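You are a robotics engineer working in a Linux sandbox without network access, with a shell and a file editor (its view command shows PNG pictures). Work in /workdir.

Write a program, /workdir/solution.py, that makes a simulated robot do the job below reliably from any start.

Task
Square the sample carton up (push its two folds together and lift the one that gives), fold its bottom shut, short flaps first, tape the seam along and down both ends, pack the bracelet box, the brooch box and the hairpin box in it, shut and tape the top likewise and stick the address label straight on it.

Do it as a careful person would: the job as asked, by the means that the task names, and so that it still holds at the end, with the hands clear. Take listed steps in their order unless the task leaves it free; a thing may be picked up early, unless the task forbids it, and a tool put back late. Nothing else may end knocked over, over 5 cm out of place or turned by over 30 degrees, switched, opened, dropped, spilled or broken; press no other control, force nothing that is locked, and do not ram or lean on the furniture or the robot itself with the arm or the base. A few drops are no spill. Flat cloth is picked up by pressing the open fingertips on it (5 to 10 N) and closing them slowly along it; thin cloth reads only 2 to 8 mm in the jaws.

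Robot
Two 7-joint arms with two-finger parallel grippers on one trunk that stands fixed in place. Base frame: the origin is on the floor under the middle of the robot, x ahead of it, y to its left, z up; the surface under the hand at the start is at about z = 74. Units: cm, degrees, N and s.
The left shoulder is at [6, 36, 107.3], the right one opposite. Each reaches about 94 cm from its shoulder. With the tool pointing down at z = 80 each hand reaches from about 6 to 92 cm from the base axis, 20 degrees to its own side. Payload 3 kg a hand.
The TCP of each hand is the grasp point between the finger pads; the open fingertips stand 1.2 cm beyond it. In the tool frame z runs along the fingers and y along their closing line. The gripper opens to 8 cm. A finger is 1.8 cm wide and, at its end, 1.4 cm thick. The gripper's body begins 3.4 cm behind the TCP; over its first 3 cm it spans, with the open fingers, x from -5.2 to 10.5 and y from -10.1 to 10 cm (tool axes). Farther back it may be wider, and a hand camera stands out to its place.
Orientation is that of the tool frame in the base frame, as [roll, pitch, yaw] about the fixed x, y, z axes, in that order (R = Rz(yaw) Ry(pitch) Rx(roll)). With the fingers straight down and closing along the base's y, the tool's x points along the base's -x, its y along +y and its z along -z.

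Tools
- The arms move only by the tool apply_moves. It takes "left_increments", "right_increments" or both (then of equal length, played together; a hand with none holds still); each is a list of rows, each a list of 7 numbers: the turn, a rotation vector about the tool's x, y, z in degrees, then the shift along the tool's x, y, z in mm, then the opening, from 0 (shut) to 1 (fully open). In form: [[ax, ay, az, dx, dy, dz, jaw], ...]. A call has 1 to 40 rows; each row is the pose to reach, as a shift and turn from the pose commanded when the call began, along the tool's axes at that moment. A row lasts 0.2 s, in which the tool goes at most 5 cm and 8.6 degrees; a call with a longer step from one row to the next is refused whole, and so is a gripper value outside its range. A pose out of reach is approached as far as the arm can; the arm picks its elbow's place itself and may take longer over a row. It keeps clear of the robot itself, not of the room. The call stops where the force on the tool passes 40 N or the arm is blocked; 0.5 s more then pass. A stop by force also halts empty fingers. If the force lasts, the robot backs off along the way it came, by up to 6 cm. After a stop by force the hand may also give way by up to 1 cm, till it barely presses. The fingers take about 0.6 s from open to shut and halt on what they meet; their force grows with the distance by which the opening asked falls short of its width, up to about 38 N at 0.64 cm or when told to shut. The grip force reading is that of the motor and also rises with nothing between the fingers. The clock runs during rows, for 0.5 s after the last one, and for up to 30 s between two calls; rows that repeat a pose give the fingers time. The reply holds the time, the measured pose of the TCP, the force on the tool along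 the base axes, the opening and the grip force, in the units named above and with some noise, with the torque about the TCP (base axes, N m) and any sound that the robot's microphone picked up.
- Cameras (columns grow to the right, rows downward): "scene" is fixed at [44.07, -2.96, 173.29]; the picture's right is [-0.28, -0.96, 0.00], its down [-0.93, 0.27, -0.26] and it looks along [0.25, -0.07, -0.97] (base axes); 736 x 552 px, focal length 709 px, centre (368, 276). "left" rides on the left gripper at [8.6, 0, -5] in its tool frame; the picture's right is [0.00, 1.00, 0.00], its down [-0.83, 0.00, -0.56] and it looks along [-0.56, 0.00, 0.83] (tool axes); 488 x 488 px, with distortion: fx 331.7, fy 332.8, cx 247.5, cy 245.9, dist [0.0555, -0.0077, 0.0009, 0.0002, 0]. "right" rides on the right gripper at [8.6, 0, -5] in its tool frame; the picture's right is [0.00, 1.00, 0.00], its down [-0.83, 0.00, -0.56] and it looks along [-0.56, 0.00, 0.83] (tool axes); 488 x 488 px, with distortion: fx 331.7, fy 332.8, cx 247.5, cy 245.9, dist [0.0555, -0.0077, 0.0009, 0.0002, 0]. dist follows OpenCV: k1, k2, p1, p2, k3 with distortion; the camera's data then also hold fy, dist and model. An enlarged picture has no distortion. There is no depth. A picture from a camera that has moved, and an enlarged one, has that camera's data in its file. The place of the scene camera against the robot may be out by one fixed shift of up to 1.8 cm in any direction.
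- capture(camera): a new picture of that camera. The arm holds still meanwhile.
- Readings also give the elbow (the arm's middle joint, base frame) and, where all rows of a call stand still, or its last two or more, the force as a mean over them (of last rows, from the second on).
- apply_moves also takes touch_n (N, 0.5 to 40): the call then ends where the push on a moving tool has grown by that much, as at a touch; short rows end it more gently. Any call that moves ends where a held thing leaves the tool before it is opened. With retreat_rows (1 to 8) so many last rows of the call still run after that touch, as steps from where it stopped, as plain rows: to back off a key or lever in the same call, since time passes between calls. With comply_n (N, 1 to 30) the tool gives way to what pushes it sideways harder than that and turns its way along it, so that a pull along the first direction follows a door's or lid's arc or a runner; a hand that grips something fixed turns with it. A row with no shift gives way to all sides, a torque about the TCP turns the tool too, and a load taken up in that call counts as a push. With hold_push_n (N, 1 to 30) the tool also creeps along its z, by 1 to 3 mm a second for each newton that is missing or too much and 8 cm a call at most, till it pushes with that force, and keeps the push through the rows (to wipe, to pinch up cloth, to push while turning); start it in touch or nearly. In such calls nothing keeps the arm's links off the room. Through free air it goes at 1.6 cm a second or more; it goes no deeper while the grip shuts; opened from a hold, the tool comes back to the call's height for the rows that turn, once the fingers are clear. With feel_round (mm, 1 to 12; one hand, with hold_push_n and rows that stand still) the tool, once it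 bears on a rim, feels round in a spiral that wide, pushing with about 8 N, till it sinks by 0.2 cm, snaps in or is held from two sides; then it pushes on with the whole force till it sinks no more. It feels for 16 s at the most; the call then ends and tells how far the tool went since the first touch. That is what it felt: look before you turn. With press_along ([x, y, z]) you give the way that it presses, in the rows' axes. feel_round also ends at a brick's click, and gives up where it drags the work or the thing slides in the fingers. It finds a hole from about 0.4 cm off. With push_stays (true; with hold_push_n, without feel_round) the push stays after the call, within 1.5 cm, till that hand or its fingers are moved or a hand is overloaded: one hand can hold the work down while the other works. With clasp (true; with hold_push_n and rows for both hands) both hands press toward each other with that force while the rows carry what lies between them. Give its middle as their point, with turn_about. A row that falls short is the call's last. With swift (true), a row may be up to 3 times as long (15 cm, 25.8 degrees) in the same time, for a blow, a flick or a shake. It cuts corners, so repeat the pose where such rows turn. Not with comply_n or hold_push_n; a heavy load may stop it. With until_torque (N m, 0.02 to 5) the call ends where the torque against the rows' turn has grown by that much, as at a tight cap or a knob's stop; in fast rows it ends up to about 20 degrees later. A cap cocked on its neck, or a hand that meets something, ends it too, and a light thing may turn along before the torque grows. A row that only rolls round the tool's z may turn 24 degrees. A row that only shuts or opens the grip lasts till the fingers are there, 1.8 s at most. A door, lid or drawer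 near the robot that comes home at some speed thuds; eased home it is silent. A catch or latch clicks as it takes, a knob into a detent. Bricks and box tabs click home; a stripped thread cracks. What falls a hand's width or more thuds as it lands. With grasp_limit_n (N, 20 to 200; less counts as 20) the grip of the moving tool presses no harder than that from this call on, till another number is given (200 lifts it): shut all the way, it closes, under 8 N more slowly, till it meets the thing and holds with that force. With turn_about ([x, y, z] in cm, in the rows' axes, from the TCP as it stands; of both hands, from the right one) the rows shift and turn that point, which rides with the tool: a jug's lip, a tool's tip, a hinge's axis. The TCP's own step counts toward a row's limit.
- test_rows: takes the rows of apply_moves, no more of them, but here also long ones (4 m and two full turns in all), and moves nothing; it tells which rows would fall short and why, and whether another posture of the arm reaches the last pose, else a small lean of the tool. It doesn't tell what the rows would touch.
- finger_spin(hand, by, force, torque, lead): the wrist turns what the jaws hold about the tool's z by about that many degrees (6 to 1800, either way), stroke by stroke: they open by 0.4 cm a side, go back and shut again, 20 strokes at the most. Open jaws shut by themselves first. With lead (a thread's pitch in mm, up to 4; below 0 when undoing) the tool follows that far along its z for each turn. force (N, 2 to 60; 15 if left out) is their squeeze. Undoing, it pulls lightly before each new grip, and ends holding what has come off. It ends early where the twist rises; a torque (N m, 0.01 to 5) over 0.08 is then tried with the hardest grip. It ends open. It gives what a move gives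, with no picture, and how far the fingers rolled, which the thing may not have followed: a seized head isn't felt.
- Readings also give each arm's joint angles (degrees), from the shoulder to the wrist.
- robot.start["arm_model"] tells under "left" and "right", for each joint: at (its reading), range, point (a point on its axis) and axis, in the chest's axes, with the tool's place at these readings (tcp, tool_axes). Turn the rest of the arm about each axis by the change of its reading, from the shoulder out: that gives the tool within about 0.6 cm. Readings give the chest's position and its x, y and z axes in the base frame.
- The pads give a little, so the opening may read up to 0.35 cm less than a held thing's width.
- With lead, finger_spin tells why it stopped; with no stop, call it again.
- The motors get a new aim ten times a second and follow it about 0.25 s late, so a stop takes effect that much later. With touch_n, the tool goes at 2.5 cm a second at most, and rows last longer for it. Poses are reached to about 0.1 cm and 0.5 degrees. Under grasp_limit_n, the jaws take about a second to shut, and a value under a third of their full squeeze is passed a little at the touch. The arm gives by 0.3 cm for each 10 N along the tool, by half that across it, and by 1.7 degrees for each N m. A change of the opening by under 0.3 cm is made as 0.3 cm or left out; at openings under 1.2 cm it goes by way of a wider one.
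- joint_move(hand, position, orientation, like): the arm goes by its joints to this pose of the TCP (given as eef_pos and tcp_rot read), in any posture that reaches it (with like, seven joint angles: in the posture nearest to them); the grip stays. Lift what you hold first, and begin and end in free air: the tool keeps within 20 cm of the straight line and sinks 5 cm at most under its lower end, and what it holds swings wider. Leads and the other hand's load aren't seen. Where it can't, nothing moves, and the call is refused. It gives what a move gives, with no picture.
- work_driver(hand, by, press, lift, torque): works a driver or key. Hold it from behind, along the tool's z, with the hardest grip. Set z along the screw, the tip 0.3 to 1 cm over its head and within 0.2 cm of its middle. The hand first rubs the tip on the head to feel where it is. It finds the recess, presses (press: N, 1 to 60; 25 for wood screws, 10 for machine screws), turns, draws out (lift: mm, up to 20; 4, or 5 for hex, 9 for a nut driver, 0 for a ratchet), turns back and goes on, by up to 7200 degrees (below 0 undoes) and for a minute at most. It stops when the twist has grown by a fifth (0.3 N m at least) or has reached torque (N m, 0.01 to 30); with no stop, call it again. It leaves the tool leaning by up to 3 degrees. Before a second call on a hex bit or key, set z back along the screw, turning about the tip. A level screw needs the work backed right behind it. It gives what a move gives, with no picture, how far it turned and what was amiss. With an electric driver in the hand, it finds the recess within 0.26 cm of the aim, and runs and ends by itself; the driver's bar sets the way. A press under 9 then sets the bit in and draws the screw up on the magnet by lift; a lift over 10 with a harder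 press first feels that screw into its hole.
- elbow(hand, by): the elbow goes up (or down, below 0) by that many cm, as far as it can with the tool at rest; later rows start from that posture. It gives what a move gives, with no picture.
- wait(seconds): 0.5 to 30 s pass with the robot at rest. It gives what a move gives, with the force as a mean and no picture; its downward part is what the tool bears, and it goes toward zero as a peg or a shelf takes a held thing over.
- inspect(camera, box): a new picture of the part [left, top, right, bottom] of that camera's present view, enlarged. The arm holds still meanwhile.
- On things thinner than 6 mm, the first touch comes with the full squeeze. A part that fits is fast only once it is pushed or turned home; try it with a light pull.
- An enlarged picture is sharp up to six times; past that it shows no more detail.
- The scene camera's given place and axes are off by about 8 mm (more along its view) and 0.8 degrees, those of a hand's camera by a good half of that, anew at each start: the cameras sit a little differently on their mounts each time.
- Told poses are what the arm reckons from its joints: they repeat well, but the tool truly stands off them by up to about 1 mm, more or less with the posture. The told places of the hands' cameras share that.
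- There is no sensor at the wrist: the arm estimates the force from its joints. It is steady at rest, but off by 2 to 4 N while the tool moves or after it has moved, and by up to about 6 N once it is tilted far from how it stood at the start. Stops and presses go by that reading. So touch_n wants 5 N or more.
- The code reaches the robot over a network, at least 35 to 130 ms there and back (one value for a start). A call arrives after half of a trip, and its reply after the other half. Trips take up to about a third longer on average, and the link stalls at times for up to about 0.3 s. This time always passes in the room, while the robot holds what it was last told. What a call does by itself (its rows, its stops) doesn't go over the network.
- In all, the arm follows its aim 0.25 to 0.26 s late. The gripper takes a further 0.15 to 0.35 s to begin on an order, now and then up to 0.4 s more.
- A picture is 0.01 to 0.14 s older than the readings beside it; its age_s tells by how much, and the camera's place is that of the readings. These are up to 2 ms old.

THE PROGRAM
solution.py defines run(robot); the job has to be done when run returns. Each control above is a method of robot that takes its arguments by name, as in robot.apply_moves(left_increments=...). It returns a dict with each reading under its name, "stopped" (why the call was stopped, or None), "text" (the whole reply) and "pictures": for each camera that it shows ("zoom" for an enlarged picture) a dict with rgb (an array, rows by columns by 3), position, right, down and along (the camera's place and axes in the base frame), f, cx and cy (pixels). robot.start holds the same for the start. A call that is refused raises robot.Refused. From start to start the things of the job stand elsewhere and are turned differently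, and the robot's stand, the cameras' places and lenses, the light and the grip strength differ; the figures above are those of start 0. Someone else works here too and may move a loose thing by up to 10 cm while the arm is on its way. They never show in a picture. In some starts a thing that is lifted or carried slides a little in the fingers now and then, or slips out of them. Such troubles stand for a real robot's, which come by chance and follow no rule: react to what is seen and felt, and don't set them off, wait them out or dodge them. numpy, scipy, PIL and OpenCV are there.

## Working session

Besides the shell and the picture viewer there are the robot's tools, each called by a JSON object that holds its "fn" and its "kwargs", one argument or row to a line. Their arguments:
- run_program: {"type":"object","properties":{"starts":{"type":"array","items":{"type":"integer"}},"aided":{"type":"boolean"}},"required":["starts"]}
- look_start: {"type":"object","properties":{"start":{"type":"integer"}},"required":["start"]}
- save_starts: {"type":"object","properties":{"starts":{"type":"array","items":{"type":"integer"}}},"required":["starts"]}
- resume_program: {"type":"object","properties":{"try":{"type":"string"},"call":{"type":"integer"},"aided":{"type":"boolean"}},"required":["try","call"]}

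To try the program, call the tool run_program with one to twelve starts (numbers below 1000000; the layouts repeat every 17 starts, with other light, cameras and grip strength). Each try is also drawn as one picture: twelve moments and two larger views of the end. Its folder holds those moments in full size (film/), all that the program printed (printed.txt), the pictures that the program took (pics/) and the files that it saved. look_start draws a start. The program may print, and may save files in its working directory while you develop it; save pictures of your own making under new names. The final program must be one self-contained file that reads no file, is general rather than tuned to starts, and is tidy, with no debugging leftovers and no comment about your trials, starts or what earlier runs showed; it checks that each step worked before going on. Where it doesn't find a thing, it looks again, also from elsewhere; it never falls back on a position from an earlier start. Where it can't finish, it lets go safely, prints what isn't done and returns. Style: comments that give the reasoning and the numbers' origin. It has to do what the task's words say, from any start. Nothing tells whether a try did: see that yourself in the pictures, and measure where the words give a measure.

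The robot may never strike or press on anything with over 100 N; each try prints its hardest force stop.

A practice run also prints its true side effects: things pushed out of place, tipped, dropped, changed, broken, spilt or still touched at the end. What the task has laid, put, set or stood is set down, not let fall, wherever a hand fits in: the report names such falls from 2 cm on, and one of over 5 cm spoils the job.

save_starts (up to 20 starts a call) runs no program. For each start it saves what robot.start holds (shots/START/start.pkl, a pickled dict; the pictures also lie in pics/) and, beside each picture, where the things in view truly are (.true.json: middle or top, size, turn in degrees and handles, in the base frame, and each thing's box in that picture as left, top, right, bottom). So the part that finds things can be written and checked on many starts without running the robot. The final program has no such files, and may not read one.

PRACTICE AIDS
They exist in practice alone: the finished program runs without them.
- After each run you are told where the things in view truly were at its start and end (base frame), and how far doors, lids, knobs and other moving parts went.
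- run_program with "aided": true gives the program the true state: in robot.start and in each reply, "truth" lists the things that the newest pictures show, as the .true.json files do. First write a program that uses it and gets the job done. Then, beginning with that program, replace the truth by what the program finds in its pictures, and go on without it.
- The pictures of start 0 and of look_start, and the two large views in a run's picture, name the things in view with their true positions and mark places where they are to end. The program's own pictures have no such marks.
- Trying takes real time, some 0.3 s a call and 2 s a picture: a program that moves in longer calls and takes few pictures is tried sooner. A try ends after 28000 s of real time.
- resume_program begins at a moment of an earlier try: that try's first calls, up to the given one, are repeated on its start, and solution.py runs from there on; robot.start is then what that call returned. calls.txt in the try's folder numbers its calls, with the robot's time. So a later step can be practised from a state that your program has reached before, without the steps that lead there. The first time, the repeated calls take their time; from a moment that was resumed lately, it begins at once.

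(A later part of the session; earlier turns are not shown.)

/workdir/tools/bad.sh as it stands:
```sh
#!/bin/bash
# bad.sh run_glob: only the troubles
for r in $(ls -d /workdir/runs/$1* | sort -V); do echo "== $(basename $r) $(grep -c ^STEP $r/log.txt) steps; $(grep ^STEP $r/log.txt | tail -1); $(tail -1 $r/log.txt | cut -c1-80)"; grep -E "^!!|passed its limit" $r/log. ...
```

{"fn": "run_program", "kwargs": {
  "starts": [102,105,106,109,111,112,114,115],
  "aided": true
}}

```text
start 102: the program ran to its end; ended at 971 s after 400 calls; force stops 0; side effects: none; picture: runs/100_start102/film.png
truly, at the start (base frame, cm): sample carton middle [64.8, -18.4, 74.2], turned -82.0 degrees; bracelet box middle [69.3, 1.3, 75.6], turned -71.0 degrees; sample carton inside top [60.6, -19.0, 81.8], turned -82.0 degrees; brooch box middle [57.4, 5.7, 75.8], turned -169.0 degrees; hairpin box middle [51.8, 20.1, 75.5], turned 26.0 degrees; address label middle [73.2, 19.3, 81.5], turned -100.0 degrees; sample carton back bottom flap middle [58.3, -34.5, 75.1], turned to 0.0 degrees (shut 90.0, open 0.0); sample carton front bottom flap middle [56.2, -19.6, 74.2], turned to 0.0 degrees (shut 90.0, open 0.0); sample carton right bottom flap middle [59.1, -37.9, 74.4], turned to -0.0 degrees (shut 90.0, open 0.0); sample carton left bottom flap middle [56.1, -16.1, 74.8], turned to 0.0 degrees (shut 90.0, open 0.0); sample carton back wall middle [66.8, -33.3, 75.1], turned to 178.0 degrees (shut 90.0, open 0.0); label feeder middle [75.7, 18.8, 77.7], turned -100.0 degrees; sample carton right wall middle [67.3, -36.8, 74.4], turned to 2.0 degrees (shut 90.0, open 0.0); sample carton left wall middle [64.3, -14.9, 74.8], turned to 2.0 degrees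 (shut 90.0, open 0.0); sample carton back top flap middle [75.4, -32.1, 75.1], turned to 0.0 degrees (shut 90.0, open 0.0); sample carton front top flap middle [73.3, -17.2, 74.2], turned to 0.0 degrees (shut 90.0, open 0.0)
truly, at the end (base frame, cm): sample carton middle [61.1, -8.1, 79.0], turned -58.0 degrees; address label middle [58.1, -10.5, 84.0], turned -147.0 degrees; sample carton right top flap middle [58.7, -18.8, 83.1], turned to 95.2 degrees (shut 90.0, open 0.0); sample carton back top flap middle [51.8, -14.9, 83.8], turned to 90.4 degrees (shut 90.0, open 0.0); blue tape gun middle [66.8, -51.8, 76.9], turned -23.0 degrees; sample carton right wall middle [60.8, -22.0, 79.0], turned to 87.4 degrees (shut 90.0, open 0.0); sample carton back wall middle [48.5, -16.9, 79.0], turned to 92.6 degrees (shut 90.0, open 0.0); sample carton front top flap middle [57.9, -10.2, 83.8], turned to 90.4 degrees (shut 90.0, open 0.0)
truly, parts that move: sample carton back bottom flap turns from 90 (shut) to 0 (open) degrees: 0 at the start, -7.1 to 90.5 on the way, 90 at the end; sample carton front bottom flap turns from 90 (shut) to 0 (open) degrees: 0 at the start, -0.3 to 90.4 on the way, 90 at the end; sample carton right bottom flap turns from 90 (shut) to 0 (open) degrees: -0 at the start, -0 to 163.7 on the way, 89.7 at the end; sample carton left bottom flap turns from 90 (shut) to 0 (open) degrees: 0 at the start, 0 to 144.8 on the way, 89.7 at the end; sample carton back wall turns from 90 (shut) to 0 (open) degrees: 178 at the start, 72.3 to 178 on the way, 92.6 at the end; sample carton right wall turns from 90 (shut) to 0 (open) degrees: 2 at the start, 2 to 107.7 on the way, 87.4 at the end; sample carton left wall turns from 90 (shut) to 0 (open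) degrees: 2 at the start, 2 to 107.7 on the way, 87.4 at the end; sample carton back top flap turns from 90 (shut) to 0 (open) degrees: 0 at the start, -145.8 to 90.5 on the way, 90.4 at the end

start 105: the program ran to its end; ended at 1189 s after 511 calls; force stops 0; side effects: none; picture: runs/100_start105/film.png
truly, at the start (base frame, cm): sample carton middle [72.8, -31.5, 74.2], turned -86.0 degrees; bracelet box middle [73.4, -12.2, 75.6], turned -14.0 degrees; sample carton inside top [68.6, -31.8, 81.8], turned -86.0 degrees; brooch box middle [63.6, -8.8, 75.8], turned 126.0 degrees; hairpin box middle [69.7, 8.7, 75.5], turned -90.0 degrees; address label middle [84.8, -0.9, 81.5], turned -92.0 degrees; sample carton left bottom flap middle [64.3, -28.5, 74.8], turned to 0.0 degrees (shut 90.0, open 0.0); sample carton front bottom flap middle [64.1, -32.1, 74.2], turned to 0.0 degrees (shut 90.0, open 0.0); sample carton back bottom flap middle [65.1, -47.0, 75.1], turned to 0.0 degrees (shut 90.0, open 0.0); sample carton left wall middle [72.5, -28.0, 74.8], turned to 2.0 degrees (shut 90.0, open 0.0); sample carton right bottom flap middle [65.7, -50.5, 74.4], turned to -0.0 degrees (shut 90.0, open 0.0)
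truly, at the end (base frame, cm): sample carton middle [61.4, -17.3, 79.0], turned -57.0 degrees; address label middle [58.1, -19.4, 84.0], turned -147.0 degrees; sample carton back top flap middle [52.1, -24.2, 83.8], turned to 90.4 degrees (shut 90.0, open 0.0); sample carton right top flap middle [59.1, -28.0, 82.9], turned to 97.9 degrees (shut 90.0, open 0.0); sample carton back wall middle [48.9, -26.2, 79.0], turned to 92.6 degrees (shut 90.0, open 0.0); sample carton right wall middle [61.3, -31.1, 79.0], turned to 87.4 degrees (shut 90.0, open 0.0); sample carton front top flap middle [58.2, -19.4, 83.8], turned to 90.4 degrees (shut 90.0, open 0.0); sample carton left top flap middle [51.2, -15.5, 83.1], turned to 94.8 degrees (shut 90.0, open 0.0); sample carton left wall middle [49.0, -12.4, 79.0], turned to 87.4 degrees (shut 90.0, open 0.0)
truly, parts that move: sample carton left bottom flap turns from 90 (shut) to 0 (open) degrees: 0 at the start, 0 to 143.9 on the way, 89.7 at the end; sample carton front bottom flap turns from 90 (shut) to 0 (open) degrees: 0 at the start, -0.3 to 90.6 on the way, 90 at the end; sample carton back bottom flap turns from 90 (shut) to 0 (open) degrees: 0 at the start, -7 to 90.6 on the way, 90 at the end; sample carton left wall turns from 90 (shut) to 0 (open) degrees: 2 at the start, 2 to 107.4 on the way, 87.4 at the end; sample carton right bottom flap turns from 90 (shut) to 0 (open) degrees: -0 at the start, -0 to 168.4 on the way, 89.9 at the end; sample carton back wall turns from 90 (shut) to 0 (open) degrees: 178 at the start, 72.6 to 178 on the way, 92.6 at the end; sample carton right wall turns from 90 (shut) to 0 (open) degrees: 2 at the start, 2 to 107.4 on the way, 87.4 at the end; sample carton right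 top flap turns from 90 (shut) to 0 (open) degrees: -0 at the start, -0 to 160.5 on the way, 97.9 at the end
Setback: stopped in row 3 (right hand): the held thing left the tool; the commanded pose is now the measured one

start 106: the program ran to its end; ended at 1240 s after 519 calls; force stops 0; side effects: none; picture: runs/100_start106/film.png
truly, at the start (base frame, cm): sample carton middle [66.5, -14.0, 74.2], turned -93.0 degrees; bracelet box middle [68.0, 6.8, 75.6], turned 150.0 degrees; sample carton inside top [62.3, -13.8, 81.8], turned -93.0 degrees; brooch box middle [51.8, 11.8, 75.8], turned -61.0 degrees; hairpin box middle [51.0, 26.4, 75.5], turned 151.0 degrees; address label middle [78.5, 17.6, 81.5], turned -98.0 degrees; sample carton back bottom flap middle [57.1, -28.5, 75.1], turned to 0.0 degrees (shut 90.0, open 0.0); sample carton back wall middle [65.7, -29.0, 75.1], turned to 178.0 degrees (shut 90.0, open 0.0); sample carton front bottom flap middle [57.9, -13.5, 74.2], turned to 0.0 degrees (shut 90.0, open 0.0); sample carton back top flap middle [74.3, -29.5, 75.1], turned to 0.0 degrees (shut 90.0, open 0.0); sample carton left bottom flap middle [58.5, -10.1, 74.8], turned to 0.0 degrees (shut 90.0, open 0.0); sample carton left wall middle [66.7, -10.5, 74.8], turned to 2.0 degrees (shut 90.0, open 0.0); sample carton front top flap middle [75.2, -14.5, 74.2], turned to 0.0 degrees (shut 90.0, open 0.0); label feeder middle [81.0, 17.2, 77.7], turned -98.0 degrees; sample carton left top flap middle [75.0, -11.0, 74.8], turned to 0.0 degrees (shut 90.0, open 0.0); blue tape gun middle [68.7, -51.2, 76.9], turned 13.0 degrees
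truly, at the end (base frame, cm): sample carton middle [62.8, -5.1, 79.0], turned -59.0 degrees; address label middle [59.6, -7.2, 84.0], turned -150.0 degrees; blue tape gun middle [68.8, -51.0, 76.9], turned 14.0 degrees; sample carton right top flap middle [60.0, -15.8, 83.2], turned to 93.7 degrees (shut 90.0, open 0.0); sample carton back top flap middle [53.2, -11.6, 83.8], turned to 90.3 degrees (shut 90.0, open 0.0); sample carton right wall middle [62.1, -19.0, 79.0], turned to 87.4 degrees (shut 90.0, open 0.0); sample carton back wall middle [49.9, -13.5, 79.0], turned to 92.6 degrees (shut 90.0, open 0.0)
truly, parts that move: sample carton back bottom flap turns from 90 (shut) to 0 (open) degrees: 0 at the start, -7.1 to 90.6 on the way, 90 at the end; sample carton back wall turns from 90 (shut) to 0 (open) degrees: 178 at the start, 73.3 to 178 on the way, 92.6 at the end; sample carton front bottom flap turns from 90 (shut) to 0 (open) degrees: 0 at the start, -0.2 to 90.6 on the way, 90 at the end; sample carton back top flap turns from 90 (shut) to 0 (open) degrees: 0 at the start, -146 to 90.4 on the way, 90.3 at the end; sample carton left bottom flap turns from 90 (shut) to 0 (open) degrees: 0 at the start, 0 to 141.9 on the way, 89.7 at the end; sample carton left wall turns from 90 (shut) to 0 (open) degrees: 2 at the start, 2 to 106.7 on the way, 87.4 at the end; sample carton front top flap turns from 90 (shut) to 0 (open) degrees: 0 at the start, -141.9 to 90.5 on the way, 90.4 at the end; sample carton left top flap turns from 90 (shut) to 0 (open) degrees: 0 at the start, -0.9 to 157.4 on the way, 95.7 at the end
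Setback: stopped in row 16 (right hand): the held thing left the tool; the commanded pose is now the measured one
Setback: stopped in row 4 (left hand): the held thing left the tool; the commanded pose is now the measured one

start 109: the program ran to its end; ended at 1038 s after 436 calls; force stops 0; side effects: none; picture: runs/100_start109/film.png
truly, at the start (base frame, cm): sample carton middle [76.2, -26.4, 74.2], turned -102.0 degrees; bracelet box middle [76.1, 2.2, 75.6], turned -4.0 degrees; sample carton inside top [72.1, -25.5, 81.8], turned -102.0 degrees; brooch box middle [81.3, 18.9, 75.8], turned 95.0 degrees; hairpin box middle [53.8, -6.1, 75.5], turned -114.0 degrees; address label middle [89.1, 1.3, 81.5], turned -115.0 degrees; sample carton back bottom flap middle [64.5, -39.2, 75.1], turned to 0.0 degrees (shut 90.0, open 0.0); sample carton back wall middle [72.9, -41.1, 75.1], turned to 178.0 degrees (shut 90.0, open 0.0); sample carton front bottom flap middle [67.7, -24.6, 74.2], turned to 0.0 degrees (shut 90.0, open 0.0); sample carton left bottom flap middle [68.9, -21.2, 74.8], turned to 0.0 degrees (shut 90.0, open 0.0); sample carton left wall middle [76.9, -23.0, 74.8], turned to 2.0 degrees (shut 90.0, open 0.0); sample carton back top flap middle [81.4, -42.9, 75.1], turned to 0.0 degrees (shut 90.0, open 0.0); blue tape gun middle [73.5, -59.8, 76.9], turned 5.0 degrees; sample carton front top flap middle [84.6, -28.3, 74.2], turned to 0.0 degrees (shut 90.0, open 0.0); sample carton left top flap middle [85.0, -24.8, 74.8], turned to 0.0 degrees (shut 90.0, open 0.0); label feeder middle [91.5, 0.2, 77.7], turned -115.0 degrees
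truly, at the end (base frame, cm): sample carton middle [60.0, -11.9, 79.0], turned -58.0 degrees; address label middle [56.9, -14.1, 84.0], turned -148.0 degrees; sample carton right top flap middle [57.6, -22.6, 83.1], turned to 94.9 degrees (shut 90.0, open 0.0); sample carton back top flap middle [50.6, -18.6, 83.8], turned to 90.3 degrees (shut 90.0, open 0.0); sample carton right wall middle [59.7, -25.7, 79.0], turned to 87.4 degrees (shut 90.0, open 0.0); sample carton back wall middle [47.4, -20.7, 79.0], turned to 92.6 degrees (shut 90.0, open 0.0); sample carton front top flap middle [56.8, -13.9, 83.8], turned to 90.4 degrees (shut 90.0, open 0.0); sample carton left top flap middle [49.9, -10.0, 83.1], turned to 95.3 degrees (shut 90.0, open 0.0)
truly, parts that move: sample carton back bottom flap turns from 90 (shut) to 0 (open) degrees: 0 at the start, -6.8 to 90.5 on the way, 90 at the end; sample carton back wall turns from 90 (shut) to 0 (open) degrees: 178 at the start, 72.6 to 178 on the way, 92.6 at the end; sample carton front bottom flap turns from 90 (shut) to 0 (open) degrees: 0 at the start, -0.5 to 90.5 on the way, 90 at the end; sample carton left bottom flap turns from 90 (shut) to 0 (open) degrees: 0 at the start, 0 to 146.5 on the way, 89.7 at the end; sample carton left wall turns from 90 (shut) to 0 (open) degrees: 2 at the start, 2 to 107.4 on the way, 87.4 at the end; sample carton back top flap turns from 90 (shut) to 0 (open) degrees: 0 at the start, -145.4 to 90.5 on the way, 90.3 at the end; sample carton front top flap turns from 90 (shut) to 0 (open) degrees: 0 at the start, -141.8 to 90.5 on the way, 90.4 at the end; sample carton left top flap turns from 90 (shut) to 0 (open) degrees: 0 at the start, -1 to 155.8 on the way,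 95.3 at the end

start 111: the program ran to its end; ended at 914 s after 396 calls; force stops 0; side effects: none; picture: runs/100_start111/film.png
truly, at the start (base frame, cm): bracelet box middle [67.8, -0.3, 75.6], turned -85.0 degrees; sample carton inside top [72.3, -15.2, 81.8], turned -159.0 degrees; brooch box middle [64.7, 12.2, 75.8], turned 116.0 degrees; hairpin box middle [65.9, 22.2, 75.5], turned -113.0 degrees; address label middle [91.0, 11.5, 81.5], turned -78.0 degrees; sample carton right wall middle [56.5, -25.7, 74.4], turned to 2.0 degrees (shut 90.0, open 0.0); sample carton back wall middle [59.8, -24.5, 75.1], turned to 178.0 degrees (shut 90.0, open 0.0); sample carton right top flap middle [59.5, -33.4, 74.4], turned to -0.0 degrees (shut 90.0, open 0.0); sample carton back top flap middle [62.9, -32.5, 75.1], turned to 0.0 degrees (shut 90.0, open 0.0); sample carton right bottom flap middle [53.6, -18.0, 74.4], turned to -0.0 degrees (shut 90.0, open 0.0); sample carton back bottom flap middle [56.7, -16.4, 75.1], turned to 0.0 degrees (shut 90.0, open 0.0); sample carton front top flap middle [76.9, -27.1, 74.2], turned to 0.0 degrees (shut 90.0, open 0.0); sample carton front bottom flap middle [70.7, -11.0, 74.2], turned to 0.0 degrees (shut 90.0, open 0.0); sample carton left wall middle [77.1, -17.8, 74.8], turned to 2.0 degrees (shut 90.0, open 0.0); sample carton left top flap middle [80.0, -25.5, 74.8], turned to 0.0 degrees (shut 90.0, open 0.0); sample carton left bottom flap middle [74.1, -10.1, 74.8], turned to 0.0 degrees (shut 90.0, open 0.0)
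truly, at the end (base frame, cm): sample carton middle [61.7, -9.6, 79.0], turned -58.0 degrees; address label middle [58.6, -11.8, 84.0], turned -148.0 degrees; sample carton right top flap middle [59.0, -20.2, 83.1], turned to 94.6 degrees (shut 90.0, open 0.0); sample carton back top flap middle [52.2, -16.2, 83.8], turned to 90.3 degrees (shut 90.0, open 0.0); sample carton right wall middle [61.2, -23.4, 79.0], turned to 87.4 degrees (shut 90.0, open 0.0); sample carton back wall middle [48.9, -18.2, 79.0], turned to 92.6 degrees (shut 90.0, open 0.0); sample carton front top flap middle [58.4, -11.6, 83.8], turned to 90.4 degrees (shut 90.0, open 0.0)
truly, parts that move: sample carton right wall turns from 90 (shut) to 0 (open) degrees: 2 at the start, 2 to 107 on the way, 87.4 at the end; sample carton back wall turns from 90 (shut) to 0 (open) degrees: 178 at the start, 73 to 178 on the way, 92.6 at the end; sample carton right top flap turns from 90 (shut) to 0 (open) degrees: -0 at the start, -0 to 155.4 on the way, 94.6 at the end; sample carton back top flap turns from 90 (shut) to 0 (open) degrees: 0 at the start, -145.3 to 90.5 on the way, 90.3 at the end; sample carton right bottom flap turns from 90 (shut) to 0 (open) degrees: -0 at the start, -0 to 161.9 on the way, 89.8 at the end; sample carton back bottom flap turns from 90 (shut) to 0 (open) degrees: 0 at the start, -6.8 to 90.6 on the way, 90 at the end; sample carton front top flap turns from 90 (shut) to 0 (open) degrees: 0 at the start, -140.7 to 90.4 on the way, 90.4 at the end; sample carton front bottom flap turns from 90 (shut) to 0 (open) degrees: 0 at the start, -0.5 to 90.6 on the way, 90 at the end

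start 112: the program ran to its end; ended at 1180 s after 593 calls; force stops 1, the hardest at 40 N; side effects: none; picture: runs/100_start112/film.png
truly, at the start (base frame, cm): sample carton middle [64.6, -25.4, 74.2], turned -94.0 degrees; bracelet box middle [73.5, -1.5, 75.6], turned -75.0 degrees; sample carton inside top [60.4, -25.1, 81.8], turned -94.0 degrees; brooch box middle [65.2, 13.9, 75.8], turned -99.0 degrees; hairpin box middle [51.2, -7.2, 75.5], turned 92.0 degrees; address label middle [84.9, 8.6, 81.5], turned -89.0 degrees; sample carton front bottom flap middle [56.0, -24.8, 74.2], turned to 0.0 degrees (shut 90.0, open 0.0); sample carton back bottom flap middle [55.0, -39.7, 75.1], turned to 0.0 degrees (shut 90.0, open 0.0); label feeder middle [87.5, 8.7, 77.7], turned -89.0 degrees; sample carton left bottom flap middle [56.6, -21.3, 74.8], turned to 0.0 degrees (shut 90.0, open 0.0); sample carton back wall middle [63.6, -40.3, 75.1], turned to 178.0 degrees (shut 90.0, open 0.0); sample carton left wall middle [64.8, -21.9, 74.8], turned to 2.0 degrees (shut 90.0, open 0.0); sample carton left top flap middle [73.1, -22.4, 74.8], turned to 0.0 degrees (shut 90.0, open 0.0); sample carton front top flap middle [73.2, -25.9, 74.2], turned to 0.0 degrees (shut 90.0, open 0.0); sample carton back top flap middle [72.2, -40.9, 75.1], turned to 0.0 degrees (shut 90.0, open 0.0); blue tape gun middle [61.2, -59.4, 76.9], turned 14.0 degrees
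truly, at the end (base frame, cm): sample carton middle [60.5, -11.5, 79.0], turned -59.0 degrees; bracelet box middle [44.5, 21.2, 75.6], turned -91.0 degrees; sample carton inside top [53.9, -15.4, 74.8], turned -59.0 degrees; brooch box middle [52.5, -17.9, 76.5], turned -133.0 degrees; hairpin box middle [56.1, -13.9, 76.4], turned -139.0 degrees; address label middle [84.9, 8.6, 81.5], turned -89.0 degrees; sample carton front top flap middle [63.7, -9.7, 84.9], turned to -73.9 degrees (shut 90.0, open 0.0); sample carton left top flap middle [48.4, -6.2, 87.2], turned to 1.5 degrees (shut 90.0, open 0.0); sample carton right top flap middle [59.7, -25.3, 87.2], turned to 1.5 degrees (shut 90.0, open 0.0); blue tape gun middle [61.4, -59.3, 76.9], turned 15.0 degrees; label feeder middle [87.5, 8.7, 77.7], turned -89.0 degrees; sample carton right wall middle [59.8, -25.4, 79.0], turned to 87.4 degrees (shut 90.0, open 0.0); sample carton left wall middle [48.4, -6.1, 79.0], turned to 87.4 degrees (shut 90.0, open 0.0); sample carton back top flap middle [44.4, -21.8, 84.7], turned to -76.4 degrees (shut 90.0, open 0.0); sample carton left bottom flap middle [50.5, -9.3, 74.6], turned to 90.4 degrees (shut 90.0, open 0.0); sample carton front bottom flap middle [57.2, -13.5, 74.2], turned to 90.3 degrees (shut 90.0, open 0.0)
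truly, parts that move: sample carton front bottom flap turns from 90 (shut) to 0 (open) degrees: 0 at the start, -0.3 to 90.4 on the way, 90.3 at the end; sample carton back bottom flap turns from 90 (shut) to 0 (open) degrees: 0 at the start, -6.7 to 90.6 on the way, 90.4 at the end; sample carton left bottom flap turns from 90 (shut) to 0 (open) degrees: 0 at the start, 0 to 143.5 on the way, 90.4 at the end; sample carton back wall turns from 90 (shut) to 0 (open) degrees: 178 at the start, 72.3 to 178 on the way, 92.6 at the end; sample carton left wall turns from 90 (shut) to 0 (open) degrees: 2 at the start, 2 to 107.7 on the way, 87.4 at the end; sample carton left top flap turns from 90 (shut) to 0 (open) degrees: 0 at the start, -1.1 to 6.1 on the way, 1.5 at the end; sample carton front top flap turns from 90 (shut) to 0 (open) degrees: 0 at the start, -141.6 to 2.1 on the way, -73.9 at the end; sample carton back top flap turns from 90 (shut) to 0 (open) degrees: 0 at the start, -146.1 to 4.8 on the way, -76.4 at the end
Setback: stopped in row 6 (left hand): the force on the tool passed its limit at 40 N (the readings are from after the stop); the commanded pose is now the measured one
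Setback: the tape gun is not to be seen
Setback: the tape gun is not to be seen
Setback: the tape gun is not to be seen
Setback: the tape gun is not to be seen
Setback: the tape gun is not to be seen
Setback: the tape gun is not to be seen
Setback: the tape gun is not to be seen
Setback: the tape gun is not to be seen
Setback: the tape gun is not to be seen
Setback: the tape gun is not to be seen
Setback: the tape gun is not to be seen
Setback: the tape gun is not to be seen

start 114: the program ran to its end; ended at 1129 s after 493 calls; force stops 1, the hardest at 40 N; side effects: sample hairpin broken; picture: runs/100_start114/film.png
truly, at the start (base frame, cm): sample carton middle [63.1, -24.3, 74.2], turned -62.0 degrees; bracelet box middle [67.3, -3.8, 75.6], turned -69.0 degrees; sample carton inside top [59.4, -26.3, 81.8], turned -62.0 degrees; brooch box middle [59.4, 14.4, 75.8], turned -2.0 degrees; hairpin box middle [71.6, 16.2, 75.5], turned -143.0 degrees; address label middle [88.0, 6.0, 81.5], turned -62.0 degrees; sample carton back bottom flap middle [62.6, -41.6, 75.1], turned to 0.0 degrees (shut 90.0, open 0.0); sample carton front bottom flap middle [55.5, -28.4, 74.2], turned to 0.0 degrees (shut 90.0, open 0.0); sample carton back wall middle [70.2, -37.5, 75.1], turned to 178.0 degrees (shut 90.0, open 0.0); sample carton left bottom flap middle [54.2, -25.1, 74.8], turned to 0.0 degrees (shut 90.0, open 0.0); sample carton left wall middle [61.4, -21.2, 74.8], turned to 2.0 degrees (shut 90.0, open 0.0); sample carton back top flap middle [77.8, -33.4, 75.1], turned to 0.0 degrees (shut 90.0, open 0.0); sample carton front top flap middle [70.7, -20.2, 74.2], turned to 0.0 degrees (shut 90.0, open 0.0); sample carton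 left top flap middle [68.7, -17.3, 74.8], turned to 0.0 degrees (shut 90.0, open 0.0); label feeder middle [90.3, 7.2, 77.7], turned -62.0 degrees; blue tape gun middle [76.6, -56.6, 76.9], turned 18.0 degrees
truly, at the end (base frame, cm): sample carton middle [59.0, -12.1, 79.0], turned -59.0 degrees; address label middle [55.6, -14.3, 84.0], turned -150.0 degrees; sample carton right top flap middle [56.2, -22.8, 82.9], turned to 97.5 degrees (shut 90.0, open 0.0); sample carton back top flap middle [49.4, -18.6, 83.8], turned to 90.4 degrees (shut 90.0, open 0.0); sample carton right wall middle [58.2, -25.9, 79.0], turned to 87.4 degrees (shut 90.0, open 0.0); sample carton back wall middle [46.1, -20.5, 79.0], turned to 92.6 degrees (shut 90.0, open 0.0); sample carton front top flap middle [55.7, -14.1, 83.8], turned to 90.4 degrees (shut 90.0, open 0.0); sample carton left top flap middle [48.9, -9.9, 83.1], turned to 94.2 degrees (shut 90.0, open 0.0)
truly, parts that move: sample carton back bottom flap turns from 90 (shut) to 0 (open) degrees: 0 at the start, -6.5 to 90.5 on the way, 90 at the end; sample carton front bottom flap turns from 90 (shut) to 0 (open) degrees: 0 at the start, -0.3 to 90.4 on the way, 90 at the end; sample carton back wall turns from 90 (shut) to 0 (open) degrees: 178 at the start, 72.9 to 178 on the way, 92.6 at the end; sample carton left bottom flap turns from 90 (shut) to 0 (open) degrees: 0 at the start, 0 to 146.7 on the way, 89.7 at the end; sample carton left wall turns from 90 (shut) to 0 (open) degrees: 2 at the start, 2 to 107.1 on the way, 87.4 at the end; sample carton back top flap turns from 90 (shut) to 0 (open) degrees: 0 at the start, -146.2 to 90.5 on the way, 90.4 at the end; sample carton front top flap turns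 from 90 (shut) to 0 (open) degrees: 0 at the start, -141.3 to 90.5 on the way, 90.4 at the end; sample carton left top flap turns from 90 (shut) to 0 (open) degrees: 0 at the start, -1.1 to 153.7 on the way, 94.2 at the end
Setback: stopped in row 4 (left hand): the force on the tool passed its limit at 40 N (the readings are from after the stop); the commanded pose is now the measured one

start 115: the program ran to its end; ended at 14056 s after 7469 calls; force stops 1, the hardest at 48 N; side effects: none; picture: runs/100_start115/film.png
truly, at the start (base frame, cm): bracelet box middle [59.8, -7.0, 75.6], turned -177.0 degrees; sample carton inside top [75.7, -24.3, 81.8], turned -157.0 degrees; brooch box middle [45.8, 0.4, 75.8], turned -57.0 degrees; hairpin box middle [83.0, 20.6, 75.5], turned 166.0 degrees; address label middle [78.4, 3.5, 81.5], turned -96.0 degrees; label feeder middle [81.0, 3.2, 77.7], turned -96.0 degrees; sample carton right bottom flap middle [57.1, -27.8, 74.4], turned to -0.0 degrees (shut 90.0, open 0.0); sample carton back bottom flap middle [60.1, -26.1, 75.1], turned to 0.0 degrees (shut 90.0, open 0.0); sample carton right wall middle [60.3, -35.4, 74.4], turned to 2.0 degrees (shut 90.0, open 0.0); sample carton back wall middle [63.5, -34.0, 75.1], turned to 178.0 degrees (shut 90.0, open 0.0); sample carton right top flap middle [63.6, -43.0, 74.4], turned to -0.0 degrees (shut 90.0, open 0.0); sample carton back top flap middle [66.9, -42.0, 75.1], turned to 0.0 degrees (shut 90.0, open 0.0); sample carton front bottom flap middle [73.9, -20.2, 74.2], turned to 0.0 degrees (shut 90.0, open 0.0)
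truly, at the end (base frame, cm): sample carton middle [51.9, -16.8, 79.9], turned -63.0 degrees; bracelet box middle [40.9, -17.0, 79.7], turned -115.0 degrees; brooch box middle [41.3, -23.0, 76.5], turned 27.0 degrees; address label middle [78.4, 3.5, 81.5], turned -96.0 degrees; sample carton back top flap middle [39.9, -23.7, 87.2], turned to 30.4 degrees (shut 90.0, open 0.0); sample carton right top flap middle [48.3, -27.3, 83.6], turned to 93.5 degrees (shut 90.0, open 0.0); sample carton right wall middle [50.4, -30.5, 79.4], turned to 87.4 degrees (shut 90.0, open 0.0); sample carton back wall middle [38.6, -24.4, 79.0], turned to 92.6 degrees (shut 90.0, open 0.0); sample carton front top flap middle [53.8, -15.8, 87.6], turned to -42.7 degrees (shut 90.0, open 0.0); sample carton right bottom flap middle [48.7, -27.1, 75.0], turned to 89.6 degrees (shut 90.0, open 0.0); sample carton left top flap middle [41.8, -14.0, 83.5], turned to 94.8 degrees (shut 90.0, open 0.0); sample carton back bottom flap middle [42.3, -22.5, 74.2], turned to 86.6 degrees (shut 90.0, open 0.0); sample carton front bottom flap middle [48.8, -18.4, 74.6], turned to 86.5 degrees (shut 90.0, open 0.0); sample carton left wall middle [40.2, -10.6, 79.4], turned to 87.4 degrees (shut 90.0, open 0.0)
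truly, parts that move: sample carton right bottom flap turns from 90 (shut) to 0 (open) degrees: -0 at the start, -0 to 163.5 on the way, 89.6 at the end; sample carton back bottom flap turns from 90 (shut) to 0 (open) degrees: 0 at the start, -6.6 to 90.6 on the way, 86.6 at the end; sample carton right wall turns from 90 (shut) to 0 (open) degrees: 2 at the start, 2 to 107.5 on the way, 87.4 at the end; sample carton back wall turns from 90 (shut) to 0 (open) degrees: 178 at the start, 72.5 to 178 on the way, 92.6 at the end; sample carton right top flap turns from 90 (shut) to 0 (open) degrees: -0 at the start, -0 to 155.7 on the way, 93.5 at the end; sample carton back top flap turns from 90 (shut) to 0 (open) degrees: 0 at the start, -146.1 to 90.4 on the way, 30.4 at the end; sample carton front bottom flap turns from 90 (shut) to 0 (open) degrees: 0 at the start, -0.3 to 90.5 on the way, 86.5 at the end; sample carton front top flap turns from 90 (shut) to 0 (open) degrees: 0 at the start, -143.3 to 2.2 on the way, -42.7 at the end
Setback: stopped in row 16 (left hand): the force on the tool passed its limit at 48 N (the readings are from after the stop); the commanded pose is now the measured one
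```

```bash
cd /workdir; tools/bad.sh 100
```

```text
== 100_start102 18 steps; STEP 17 stick_label call 361; DONE 399 []
== 100_start105 23 steps; STEP 22 stick_label call 472; DONE 510 []
!! SETBACK #341 stopped in row 3 (right hand): the held thing left the tool; the commanded pose is now the measured one crease_short_flaps:1548 follow:1541
== 100_start106 21 steps; STEP 20 stick_label call 481; DONE 519 []
!! SETBACK #158 stopped in row 16 (right hand): the held thing left the tool; the commanded pose is now the measured one tape_seam:1811 carry_gun:1677
!! SETBACK #308 stopped in row 4 (left hand): the held thing left the tool; the commanded pose is now the measured one pack:1324 carry_box:1293
== 100_start109 19 steps; STEP 18 stick_label call 398; DONE 436 []
== 100_start111 17 steps; STEP 16 stick_label call 357; DONE 395 []
== 100_start112 14 steps; STEP 13 pack call 257; HALT 592
#266 a L[43.1 26.0 78.4] F[0 1 1] w7.4 in row 6 (left hand): the force on the tool passed its limit at 40 N (the readings are from after the 
!! SETBACK #266 stopped in row 6 (left hand): the force on the tool passed its limit at 40 N (the readings are from after the stop); the commanded pose is n pack:1323 tak
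!! unseen the tape gun is not to be seen e0.30 c0.51 #295
!! SETBACK #295 the tape gun is not to be seen take_stock:1085 fallen_gun:945
!! unseen the tape gun is not to be seen e0.28 c0.31 #322
!! SETBACK #322 the tape gun is not to be seen take_stock:1085 fallen_gun:945
!! unseen the tape gun is not to be seen e0.35 c0.35 #349
!! SETBACK #349 the tape gun is not to be seen take_stock:1085 fallen_gun:945
!! unseen the tape gun is not to be seen e0.30 c0.59 #376
!! SETBACK #376 the tape gun is not to be seen take_stock:1085 fallen_gun:945
!! unseen the tape gun is not to be seen e0.17 c0.40 #403
!! SETBACK #403 the tape gun is not to be seen take_stock:1085 fallen_gun:945
== 100_start114 21 steps; STEP 20 stick_label call 455; DONE 493 []
#90 a L[56.9 -2.4 75.3] F[-1 -1 -1] w4.8 R[58.5 -44.9 76.1] F[2 -2 1] w4.8 in row 4 (left hand): the force on the tool passed its limit at 40 N (the readings are from aft
!! SETBACK #90 stopped in row 4 (left hand): the force on the tool passed its limit at 40 N (the readings are from after the stop); the commanded pose is n open_tube:1392
!! gun slide -0.01 e0.39 26.8 true [4.90 0.00 0.03] 26.0 roller err [-0.4 0.0 -0.3]
== 100_start115 467 steps; STEP 466 slide_carton call 7450; DONE 7468 ['shutting and taping the top', 'sticking the label on']
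#334 a L[51.8 -8.5 87.8] F[-0 1 -0] w3.5 in row 16 (left hand): the force on the tool passed its limit at 48 N (the readings are from after the
!! SETBACK #334 stopped in row 16 (left hand): the force on the tool passed its limit at 48 N (the readings are from after the stop); the commanded pose is  tape_seam:178
```

```bash
cd /workdir; sed -n '/STEP 13/,/#270/p' runs/100_start112/log.txt | cut -c1-200; grep -E "true gun|^   gun" runs/100_start112/log.txt | cut -c1-120 | head -8; echo; sed -n '1,/#92 /p' runs/100_start114/log.txt | grep -vE "^#[0-9]+ j" | cut -c1-150 | tail -75
```

```text
STEP 13 pack call 257
#258 j R[66.2 -36.5 107.3] F[2 -0 -1] w8.0 q[2 9 -2 106 0 64 -121] el137 
   carton upr [54.3 -16.1] h-59.2 sk93 l0 r0 n-77 f-74 err[0.4 -0.1] -0.2 e0.41 c0.00 
#260 a L[54.7 -12.0 105.3] F[1 2 0] w4.9 
#261 j L[43.2 26.0 105.4] F[1 0 1] w4.9 q[14 -28 0 149 0 58 15] el139 
#262 a L[43.2 26.0 105.4] F[1 0 1] w7.4 
#263 a L[43.2 26.0 87.5] F[-1 2 2] w7.4 
   bracelet [41.9 26.0] -0 err[-0.0 0.0] -0.0 e0.75 c0.87 
#265 a L[43.1 26.0 80.0] F[-0 1 2] w7.4 
#  moved bracelet box [41.9 26.0 75.6] y-90 (#264) -> [44.5 21.3 75.6] y-91 t0
#266 a L[43.1 26.0 78.4] F[0 1 1] w7.4 in row 6 (left hand): the force on the tool passed its limit at 40 N (the readings are from after the 
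!! SETBACK #266 stopped in row 6 (left hand): the force on the tool passed its limit at 40 N (the readings are from after the stop); the commanded pose is n pack:1323 take_box:1283
#267 a L[43.1 26.0 78.4] F[1 1 1] w8.0 
#268 a L[43.1 26.0 82.4] F[1 1 0] w8.0 
#269 a L[43.1 25.9 110.0] F[1 1 -0] w8.0 
#270 a R[66.2 -36.5 107.3] F[2 -0 0] w8.0 
   gun [52.8 -63.7] [0 0 15] err[0.1 -0.3] 0.9 e0.43 c0.51 
   gun [52.7 -63.4] [0 0 15] err[0.1 -0.0] 1.0 e0.51 c0.43 
   gun turn 0.6 e0.71
   gun slide 0.14 e0.62 26.4 true [5.17 0.00 -0.05] 26.4 roller err [-0.2 0.0 -0.1]
   gun slide 0.11 e0.66 26.4 true [5.10 0.00 -0.02] 25.6 roller err [-0.3 0.0 -0.3]
   gun [53.1 -63.4] [0 0 16] err[0.3 -0.1] 0.8 e0.56 c0.53 
   true gun [52.8 -63.4 76.9] [0 0 15] 
   true gun [52.8 -63.4 76.9] [0 0 15] 

#17 a L[71.6 16.3 87.3] F[-0 -1 1] w6.8 
   hairpin [71.6 16.3] 126 err[-0.0 0.1] -0.7 e0.71 c0.80 
#19 a L[71.7 16.2 79.8] F[-1 -0 -0] w6.8 
#20 a L[71.7 16.3 76.3] F[1 -2 2] w6.8 
#21 a L[71.7 16.3 76.3] F[1 -2 2] w4.1/20 
#22 a L[44.0 26.0 81.3] F[-1 -2 -0] w4.1/20 
#  moved hairpin box [71.7 16.3 75.5] y-144 (#21) -> [44.0 26.0 80.6] y-90 t0
#23 a L[44.0 26.0 78.4] F[1 1 -1] w4.1/20 
#  moved hairpin box [44.0 26.0 80.6] y-90 (#22) -> [44.0 26.0 77.6] y-90 t0
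#24 a L[44.0 26.0 76.3] F[-1 -1 1] w4.1/20 in row 10 (left hand): the force on the tool changed by as much as was asked; the commanded pose now l
#  moved hairpin box [44.0 26.0 77.6] y-90 (#23) -> [43.9 26.0 75.5] y-90 t0
#25 a L[44.0 25.9 76.2] F[0 -1 1] w6.8 
#26 a L[44.0 25.9 87.3] F[-1 0 -1] w6.8 
   hairpin [44.0 25.8] -179 err[0.0 -0.2] 1.0 e0.59 c0.80 
STEP 1 clear_workplace call 27
#28 a L[44.0 25.9 102.0] F[-2 0 0] w6.8 
#30 a L[67.3 -3.8 102.0] F[-1 -0 1] w7.4 
#31 a L[67.2 -3.8 87.5] F[-1 -0 1] w7.4 
   bracelet [67.3 -3.8] 21 err[-0.0 0.0] -0.4 e0.72 c0.82 
#33 a L[67.3 -3.8 80.0] F[-0 1 1] w7.4 
#34 a L[67.2 -3.8 76.5] F[-0 -1 -1] w7.4 
#35 a L[67.3 -3.8 76.5] F[-1 -1 -1] w4.8/22 
#36 a L[60.0 26.0 81.5] F[-2 -1 -1] w4.8/21 
#  moved bracelet box [67.4 -3.7 75.6] y-70 (#35) -> [60.1 26.0 80.6] y-90 t0
#37 a L[60.0 26.0 78.6] F[-3 0 -1] w4.8/21 
#  moved bracelet box [60.1 26.0 80.6] y-90 (#36) -> [60.1 26.0 77.6] y-90 t0
#38 a L[60.0 26.0 76.5] F[-1 -2 1] w4.8/21 in row 10 (left hand): the force on the tool changed by as much as was asked; the commanded pose now l
#  moved bracelet box [60.1 26.0 77.6] y-90 (#37) -> [60.1 26.0 75.6] y-90 t0
#39 a L[60.0 26.0 76.5] F[-0 -1 0] w7.4 
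#40 a L[60.0 26.0 87.5] F[-0 -0 1] w7.4 
   bracelet [60.0 26.0] 0 err[-0.1 0.0] 0.1 e0.67 c0.83 
STEP 2 drag_flat call 41
#42 a L[60.0 26.0 108.1] F[0 0 -0] w7.4 
   carton lyi [66.5 -31.0] h-61.7 sk2  err[0.0 -0.2] 0.3 e0.34 c0.29 
#46 a R[67.9 -33.7 80.1] F[2 1 2] w8.0 
#47 a R[67.9 -33.6 77.0] F[1 -1 0] w8.0 
#48 a R[67.9 -33.7 76.5] F[1 -1 0] w8.0 in row 7 (right hand): the force on the tool changed by as much as was asked; the commanded pose now l
#49 a R[68.0 -33.7 76.5] F[-1 -1 4] w8.0 
#50 a R[57.1 -26.7 76.5] F[2 -0 6] w8.0 
#  moved sample carton [63.1 -24.3 74.2] y-62 (#49) -> [56.3 -16.9 74.2] y-76 t0
#51 a R[56.9 -26.6 81.2] F[1 -1 1] w8.0 
#52 a R[56.9 -26.6 104.0] F[0 1 0] w8.0 
   carton lyi [57.9 -24.3] h-76.0 sk2  err[0.1 -0.2] -0.0 e0.37 c0.29 
#55 a R[58.6 -27.2 80.1] F[0 0 2] w8.0 
#56 a R[58.6 -27.2 76.9] F[1 0 1] w8.0 
#57 a R[58.6 -27.2 76.5] F[2 0 2] w8.0 in row 7 (right hand): the force on the tool changed by as much as was asked; the commanded pose now l
#58 a R[58.6 -27.2 76.5] F[-1 0 9] w8.0 
#59 a R[57.2 -26.7 76.5] F[3 -1 5] w8.0 
#60 a R[57.0 -26.6 81.2] F[2 -0 1] w8.0 
#61 a R[56.9 -26.6 104.0] F[0 1 1] w8.0 
   carton lyi [57.5 -23.8] h-82.7 sk2  err[-0.0 -0.1] 0.3 e0.39 c0.28 
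#64 a R[57.8 -26.7 80.1] F[1 1 -0] w8.0 
#65 a R[57.9 -26.7 76.9] F[2 -0 1] w8.0 
#66 a R[57.8 -26.7 76.5] F[2 0 1] w8.0 in row 7 (right hand): the force on the tool changed by as much as was asked; the commanded pose now l
#67 a R[57.8 -26.7 76.5] F[-1 -0 8] w8.0 
#68 a R[57.1 -26.7 76.5] F[1 -2 7] w8.0 
#69 a R[56.9 -26.7 81.3] F[2 0 0] w8.0 
#70 a R[56.8 -26.7 104.0] F[1 1 -2] w8.0 
   carton lyi [57.3 -23.8] h-85.8 sk2  err[0.0 -0.1] 0.2 e0.39 c0.29 
#73 a R[57.5 -26.8 80.1] F[1 -0 1] w8.0 
#74 a R[57.5 -26.8 76.9] F[2 0 1] w8.0 
#75 a R[57.5 -26.8 76.5] F[2 -1 0] w8.0 in row 7 (right hand): the force on the tool changed by as much as was asked; the commanded pose now l
#76 a R[57.5 -26.8 76.5] F[-1 -1 7] w8.0 
#77 a R[57.2 -26.7 76.5] F[4 -2 6] w8.0 
#78 a R[57.0 -26.7 81.2] F[1 -0 -2] w8.0 
#79 a R[57.0 -26.7 104.0] F[2 -1 0] w8.0 
   carton lyi [57.3 -23.8] h-88.1 sk2  err[0.1 -0.1] -0.1 e0.39 c0.30 
STEP 3 open_tube call 81
#84 a L[56.9 -10.8 104.0] F[-0 0 0] w8.0 
   carton lyi [57.7 -23.7] h-87.8 sk2  err[-0.0 0.3] 0.2 e0.35 c0.32 
#89 a L[56.9 -2.4 79.2] F[-1 -1 0] w4.8 R[58.6 -45.0 80.0] F[2 -1 1] w4.8 
#90 a L[56.9 -2.4 75.3] F[-1 -1 -1] w4.8 R[58.5 -44.9 76.1] F[2 -2 1] w4.8 in row 4 (left hand): the force on the tool passed its limit at 40 N (the r
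!! SETBACK #90 stopped in row 4 (left hand): the force on the tool passed its limit at 40 N (the readings are from after the stop); the commanded pose
#91 a L[56.9 -2.4 75.3] F[-1 -1 -0] w6.8 
#92 a L[56.9 -2.4 79.3] F[-2 1 -1] w6.8 
```

```bash
cd /workdir; sed -n '/#92 /,$p' runs/100_start114/log.txt | grep -E "hairpin|brooch|bracelet|STEP|heard|F\[[^]]*-?[2-9][0-9]" | cut -c1-170 | head -70; cat runs/100_start114/printed.txt | head; ls runs/100_start114/
```

```text
   bracelet [60.1 26.0] 0 err[-0.0 0.0] 0.4 e0.58 c0.71 
   fallen bracelet [60.1 26.0 75.6] [0 0 0] ([60.1, 26.0, 75.6], 0)
   brooch [59.4 14.4] 88 err[0.0 -0.0] 0.0 e0.62 c0.72 
   fallen brooch [59.4 14.4 75.8] [0 0 88] ([59.4, 14.4, 75.8], 0)
   hairpin [44.0 26.0] -0 err[0.0 -0.0] -0.4 e0.51 c0.72 
   fallen hairpin [44.0 26.0 75.5] [0 0 -0] ([44.0, 26.0, 75.5], 0)
STEP 4 clear_workplace call 121
   hairpin [44.0 25.8] -0 err[0.0 -0.2] -0.1 e0.54 c0.79 
#129 a L[44.0 25.8 76.3] F[-1 -2 -1] w4.0/21  heard: crack
#  moved hairpin box [44.0 25.8 75.5] y-90 (#129) -> [76.0 28.0 80.5] y-90 t0
#  moved hairpin box [76.0 28.0 80.5] y-90 (#130) -> [76.0 28.0 77.5] y-90 t0
#  moved hairpin box [76.0 28.0 77.5] y-90 (#131) -> [76.0 28.0 75.5] y-90 t0
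   hairpin [76.1 27.8] 0 err[0.1 -0.2] 0.2 e0.58 c0.78 
STEP 5 open_tube call 135
STEP 6 stand_tube call 156
STEP 7 square_up call 172
STEP 8 crease_short_flaps call 197
STEP 9 tape_seam call 210
#246 a R[63.6 -29.2 107.8] F[5 -2 -7] w2.4/22  heard: rip
#247 a R[62.0 -26.6 111.1] F[3 1 -3] w2.2/22  heard: rip
#249 a R[57.3 -19.5 111.0] F[4 -2 17] w2.2/22  heard: rip, rip, rip
#253 a L[58.8 -9.9 92.9] F[-5 4 20] w4.8 
#255 a R[43.4 2.4 106.4] F[2 1 2] w2.2/22  heard: rip, rip, rip, rip
#256 a R[40.3 7.3 98.1] F[-0 6 -5] w2.4/22  heard: rip, rip, rip
#262 a R[66.6 -33.6 112.9] F[3 2 -7] w2.2/22  heard: snap
STEP 10 check_tape call 271
STEP 11 turn_over call 277
STEP 12 spread_long_flaps call 290
STEP 13 pack call 300
   brooch [59.4 14.4] 88 err[0.0 -0.0] 0.4 e0.68 c0.83 
#  moved brooch box [59.4 14.4 75.8] y-2 (#309) -> [52.9 -16.6 95.2] y44 t20
#  moved brooch box [52.9 -16.6 95.2] y44 (#312) -> [52.9 -16.6 82.2] y44 t20
#  moved brooch box [52.9 -16.6 82.2] y44 (#313) -> [53.0 -16.6 78.2] y44 t20
   packed True brooch 0.6 -2.3 76.9 16 9
STEP 14 pack call 317
   hairpin [76.0 27.8] 0 err[0.0 -0.2] 0.4 e0.56 c0.77 
#  moved hairpin box [76.0 27.9 75.5] y-89 (#327) -> [57.3 -13.5 90.2] y-139 t20
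#  moved hairpin box [57.3 -13.5 90.2] y-139 (#330) -> [57.4 -13.5 82.1] y-139 t20
#  moved hairpin box [57.4 -13.5 82.1] y-139 (#331) -> [57.4 -13.5 78.3] y-139 t20
#  moved hairpin box [57.4 -13.5 78.3] y-139 (#332) -> [57.2 -13.3 76.6] y-139 t3
   packed True hairpin -0.5 2.9 76.6 11 3
STEP 15 pack call 335
   bracelet [60.0 26.0] 0 err[-0.1 0.0] 0.0 e0.68 c0.87 
#  moved bracelet box [60.1 26.0 75.6] y-90 (#345) -> [54.9 -15.0 94.1] y-60 t0
#  moved bracelet box [54.9 -15.0 94.1] y-60 (#349) -> [55.0 -15.1 84.1] y-60 t0
#  moved bracelet box [55.0 -15.1 84.1] y-60 (#350) -> [55.0 -15.1 80.2] y-60 t0
   packed True bracelet -0.1 0.1 79.9 90 6
STEP 16 crease_short_flaps call 354
STEP 17 tape_seam call 369
#404 a R[63.8 -30.2 95.8] F[6 0 -4] w2.3/22  heard: rip
#405 a R[63.4 -29.5 100.3] F[4 0 -6] w2.4/22  heard: rip, snap, rip, rip
#407 a R[61.7 -27.0 103.7] F[5 1 15] w2.2/22  heard: rip
#408 a R[57.4 -19.6 103.6] F[3 1 17] w2.2/22  heard: rip, rip, rip
#412 a L[59.3 -10.1 85.5] F[-8 4 20] w4.8 
#414 a R[44.3 2.9 99.1] F[3 3 -1] w2.2/22  heard: rip, rip, rip, rip
#415 a R[41.4 7.8 90.8] F[1 6 -5] w2.4/22  heard: rip, rip, rip, snap, rip
#416 a R[41.4 7.7 89.3] F[-0 6 -5] w2.4/22  heard: rip
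#421 a R[66.1 -34.1 105.5] F[2 3 -5] w2.2/22  heard: snap
STEP 18 check_tape call 430
STEP 19 make_room_at_label call 436
#  moved bracelet box [55.3 -15.1 79.7] y-60 (#448) -> [52.8 -16.4 79.7] y-60 t5
#  moved brooch box [53.5 -16.9 76.4] y46 (#448) -> [51.0 -18.3 76.4] y46 t3
#  moved hairpin box [57.5 -13.3 76.2] y-139 (#448) -> [55.1 -14.7 76.2] y-139 t0
STEP 20 stick_label call 455
Setback: stopped in row 4 (left hand): the force on the tool passed its limit at 40 N (the readings are from after the stop); the commanded pose is now the measured one
calls.txt
cameras.pk
film
film.png
log.txt
looks
pics
printed.txt
solution.py
state0.pk
state1.pk
state10.pk
state11.pk
state12.pk
state13.pk
state14.pk
state15.pk
state16.pk
state17.pk
state18.pk
state19.pk
state2.pk
state20.pk
state3.pk
state4.pk
state5.pk
state6.pk
state7.pk
state8.pk
state9.pk
```

```bash
cd /workdir; sed -n '/STEP 4/,/#131/p' runs/100_start114/log.txt | cut -c1-170; grep -h "crack" runs/*/log.txt | cut -c1-120 | head; sed -n '128,130p' runs/100_start114/calls.txt | cut -c1-300; sed -n '20,22p' runs/100_start114/calls.txt | cut -c1-300; grep -hoE "L\[[^]]*\] F\[[^]]*\] w(3\.[7-9]|4\.[0-3])/[0-9]+" runs/09[3-9]*/log.txt runs/100*/log.txt | sed 's/.* w//' | sort | uniq -c
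```

```text
STEP 4 clear_workplace call 121
#122 j R[45.0 -45.0 108.0] F[2 -1 0] w8.0 q[-13 -26 0 144 -0 62 -13] el139 
#123 j L[44.0 26.0 102.0] F[1 -2 -1] w8.0 q[16 -23 -1 151 -1 53 -165] el140 
#124 a L[44.0 26.0 102.0] F[1 -2 -1] w6.8 
#125 a L[44.0 26.0 87.3] F[-0 -0 -2] w6.8 
   hairpin [44.0 25.8] -0 err[0.0 -0.2] -0.1 e0.54 c0.79 
#127 a L[44.0 25.9 79.7] F[-4 0 0] w6.8 
#128 a L[44.0 25.8 76.3] F[-1 -2 -1] w6.8 
#129 a L[44.0 25.8 76.3] F[-1 -2 -1] w4.0/21  heard: crack
#130 a L[76.0 28.0 81.3] F[-2 1 0] w4.0/21 
#  moved hairpin box [44.0 25.8 75.5] y-90 (#129) -> [76.0 28.0 80.5] y-90 t0
#131 a L[76.0 28.0 78.3] F[-3 1 0] w4.0/21 
#129 a L[44.0 25.8 76.3] F[-1 -2 -1] w4.0/21  heard: crack
128 276.1 s apply_moves
129 278.3 s apply_moves
130 287.4 s apply_moves
20 46.8 s apply_moves
21 49.0 s apply_moves
22 58.6 s apply_moves
      1 3.9/21
      3 3.9/22
      4 4.0/21
      2 4.1/17
      3 4.1/18
      2 4.1/19
      6 4.1/20
     10 4.2/18
      6 4.2/19
      4 4.2/20
      5 4.3/16
     31 4.3/17
     26 4.3/18
     13 4.3/19
      9 4.3/20
      6 4.3/21
```

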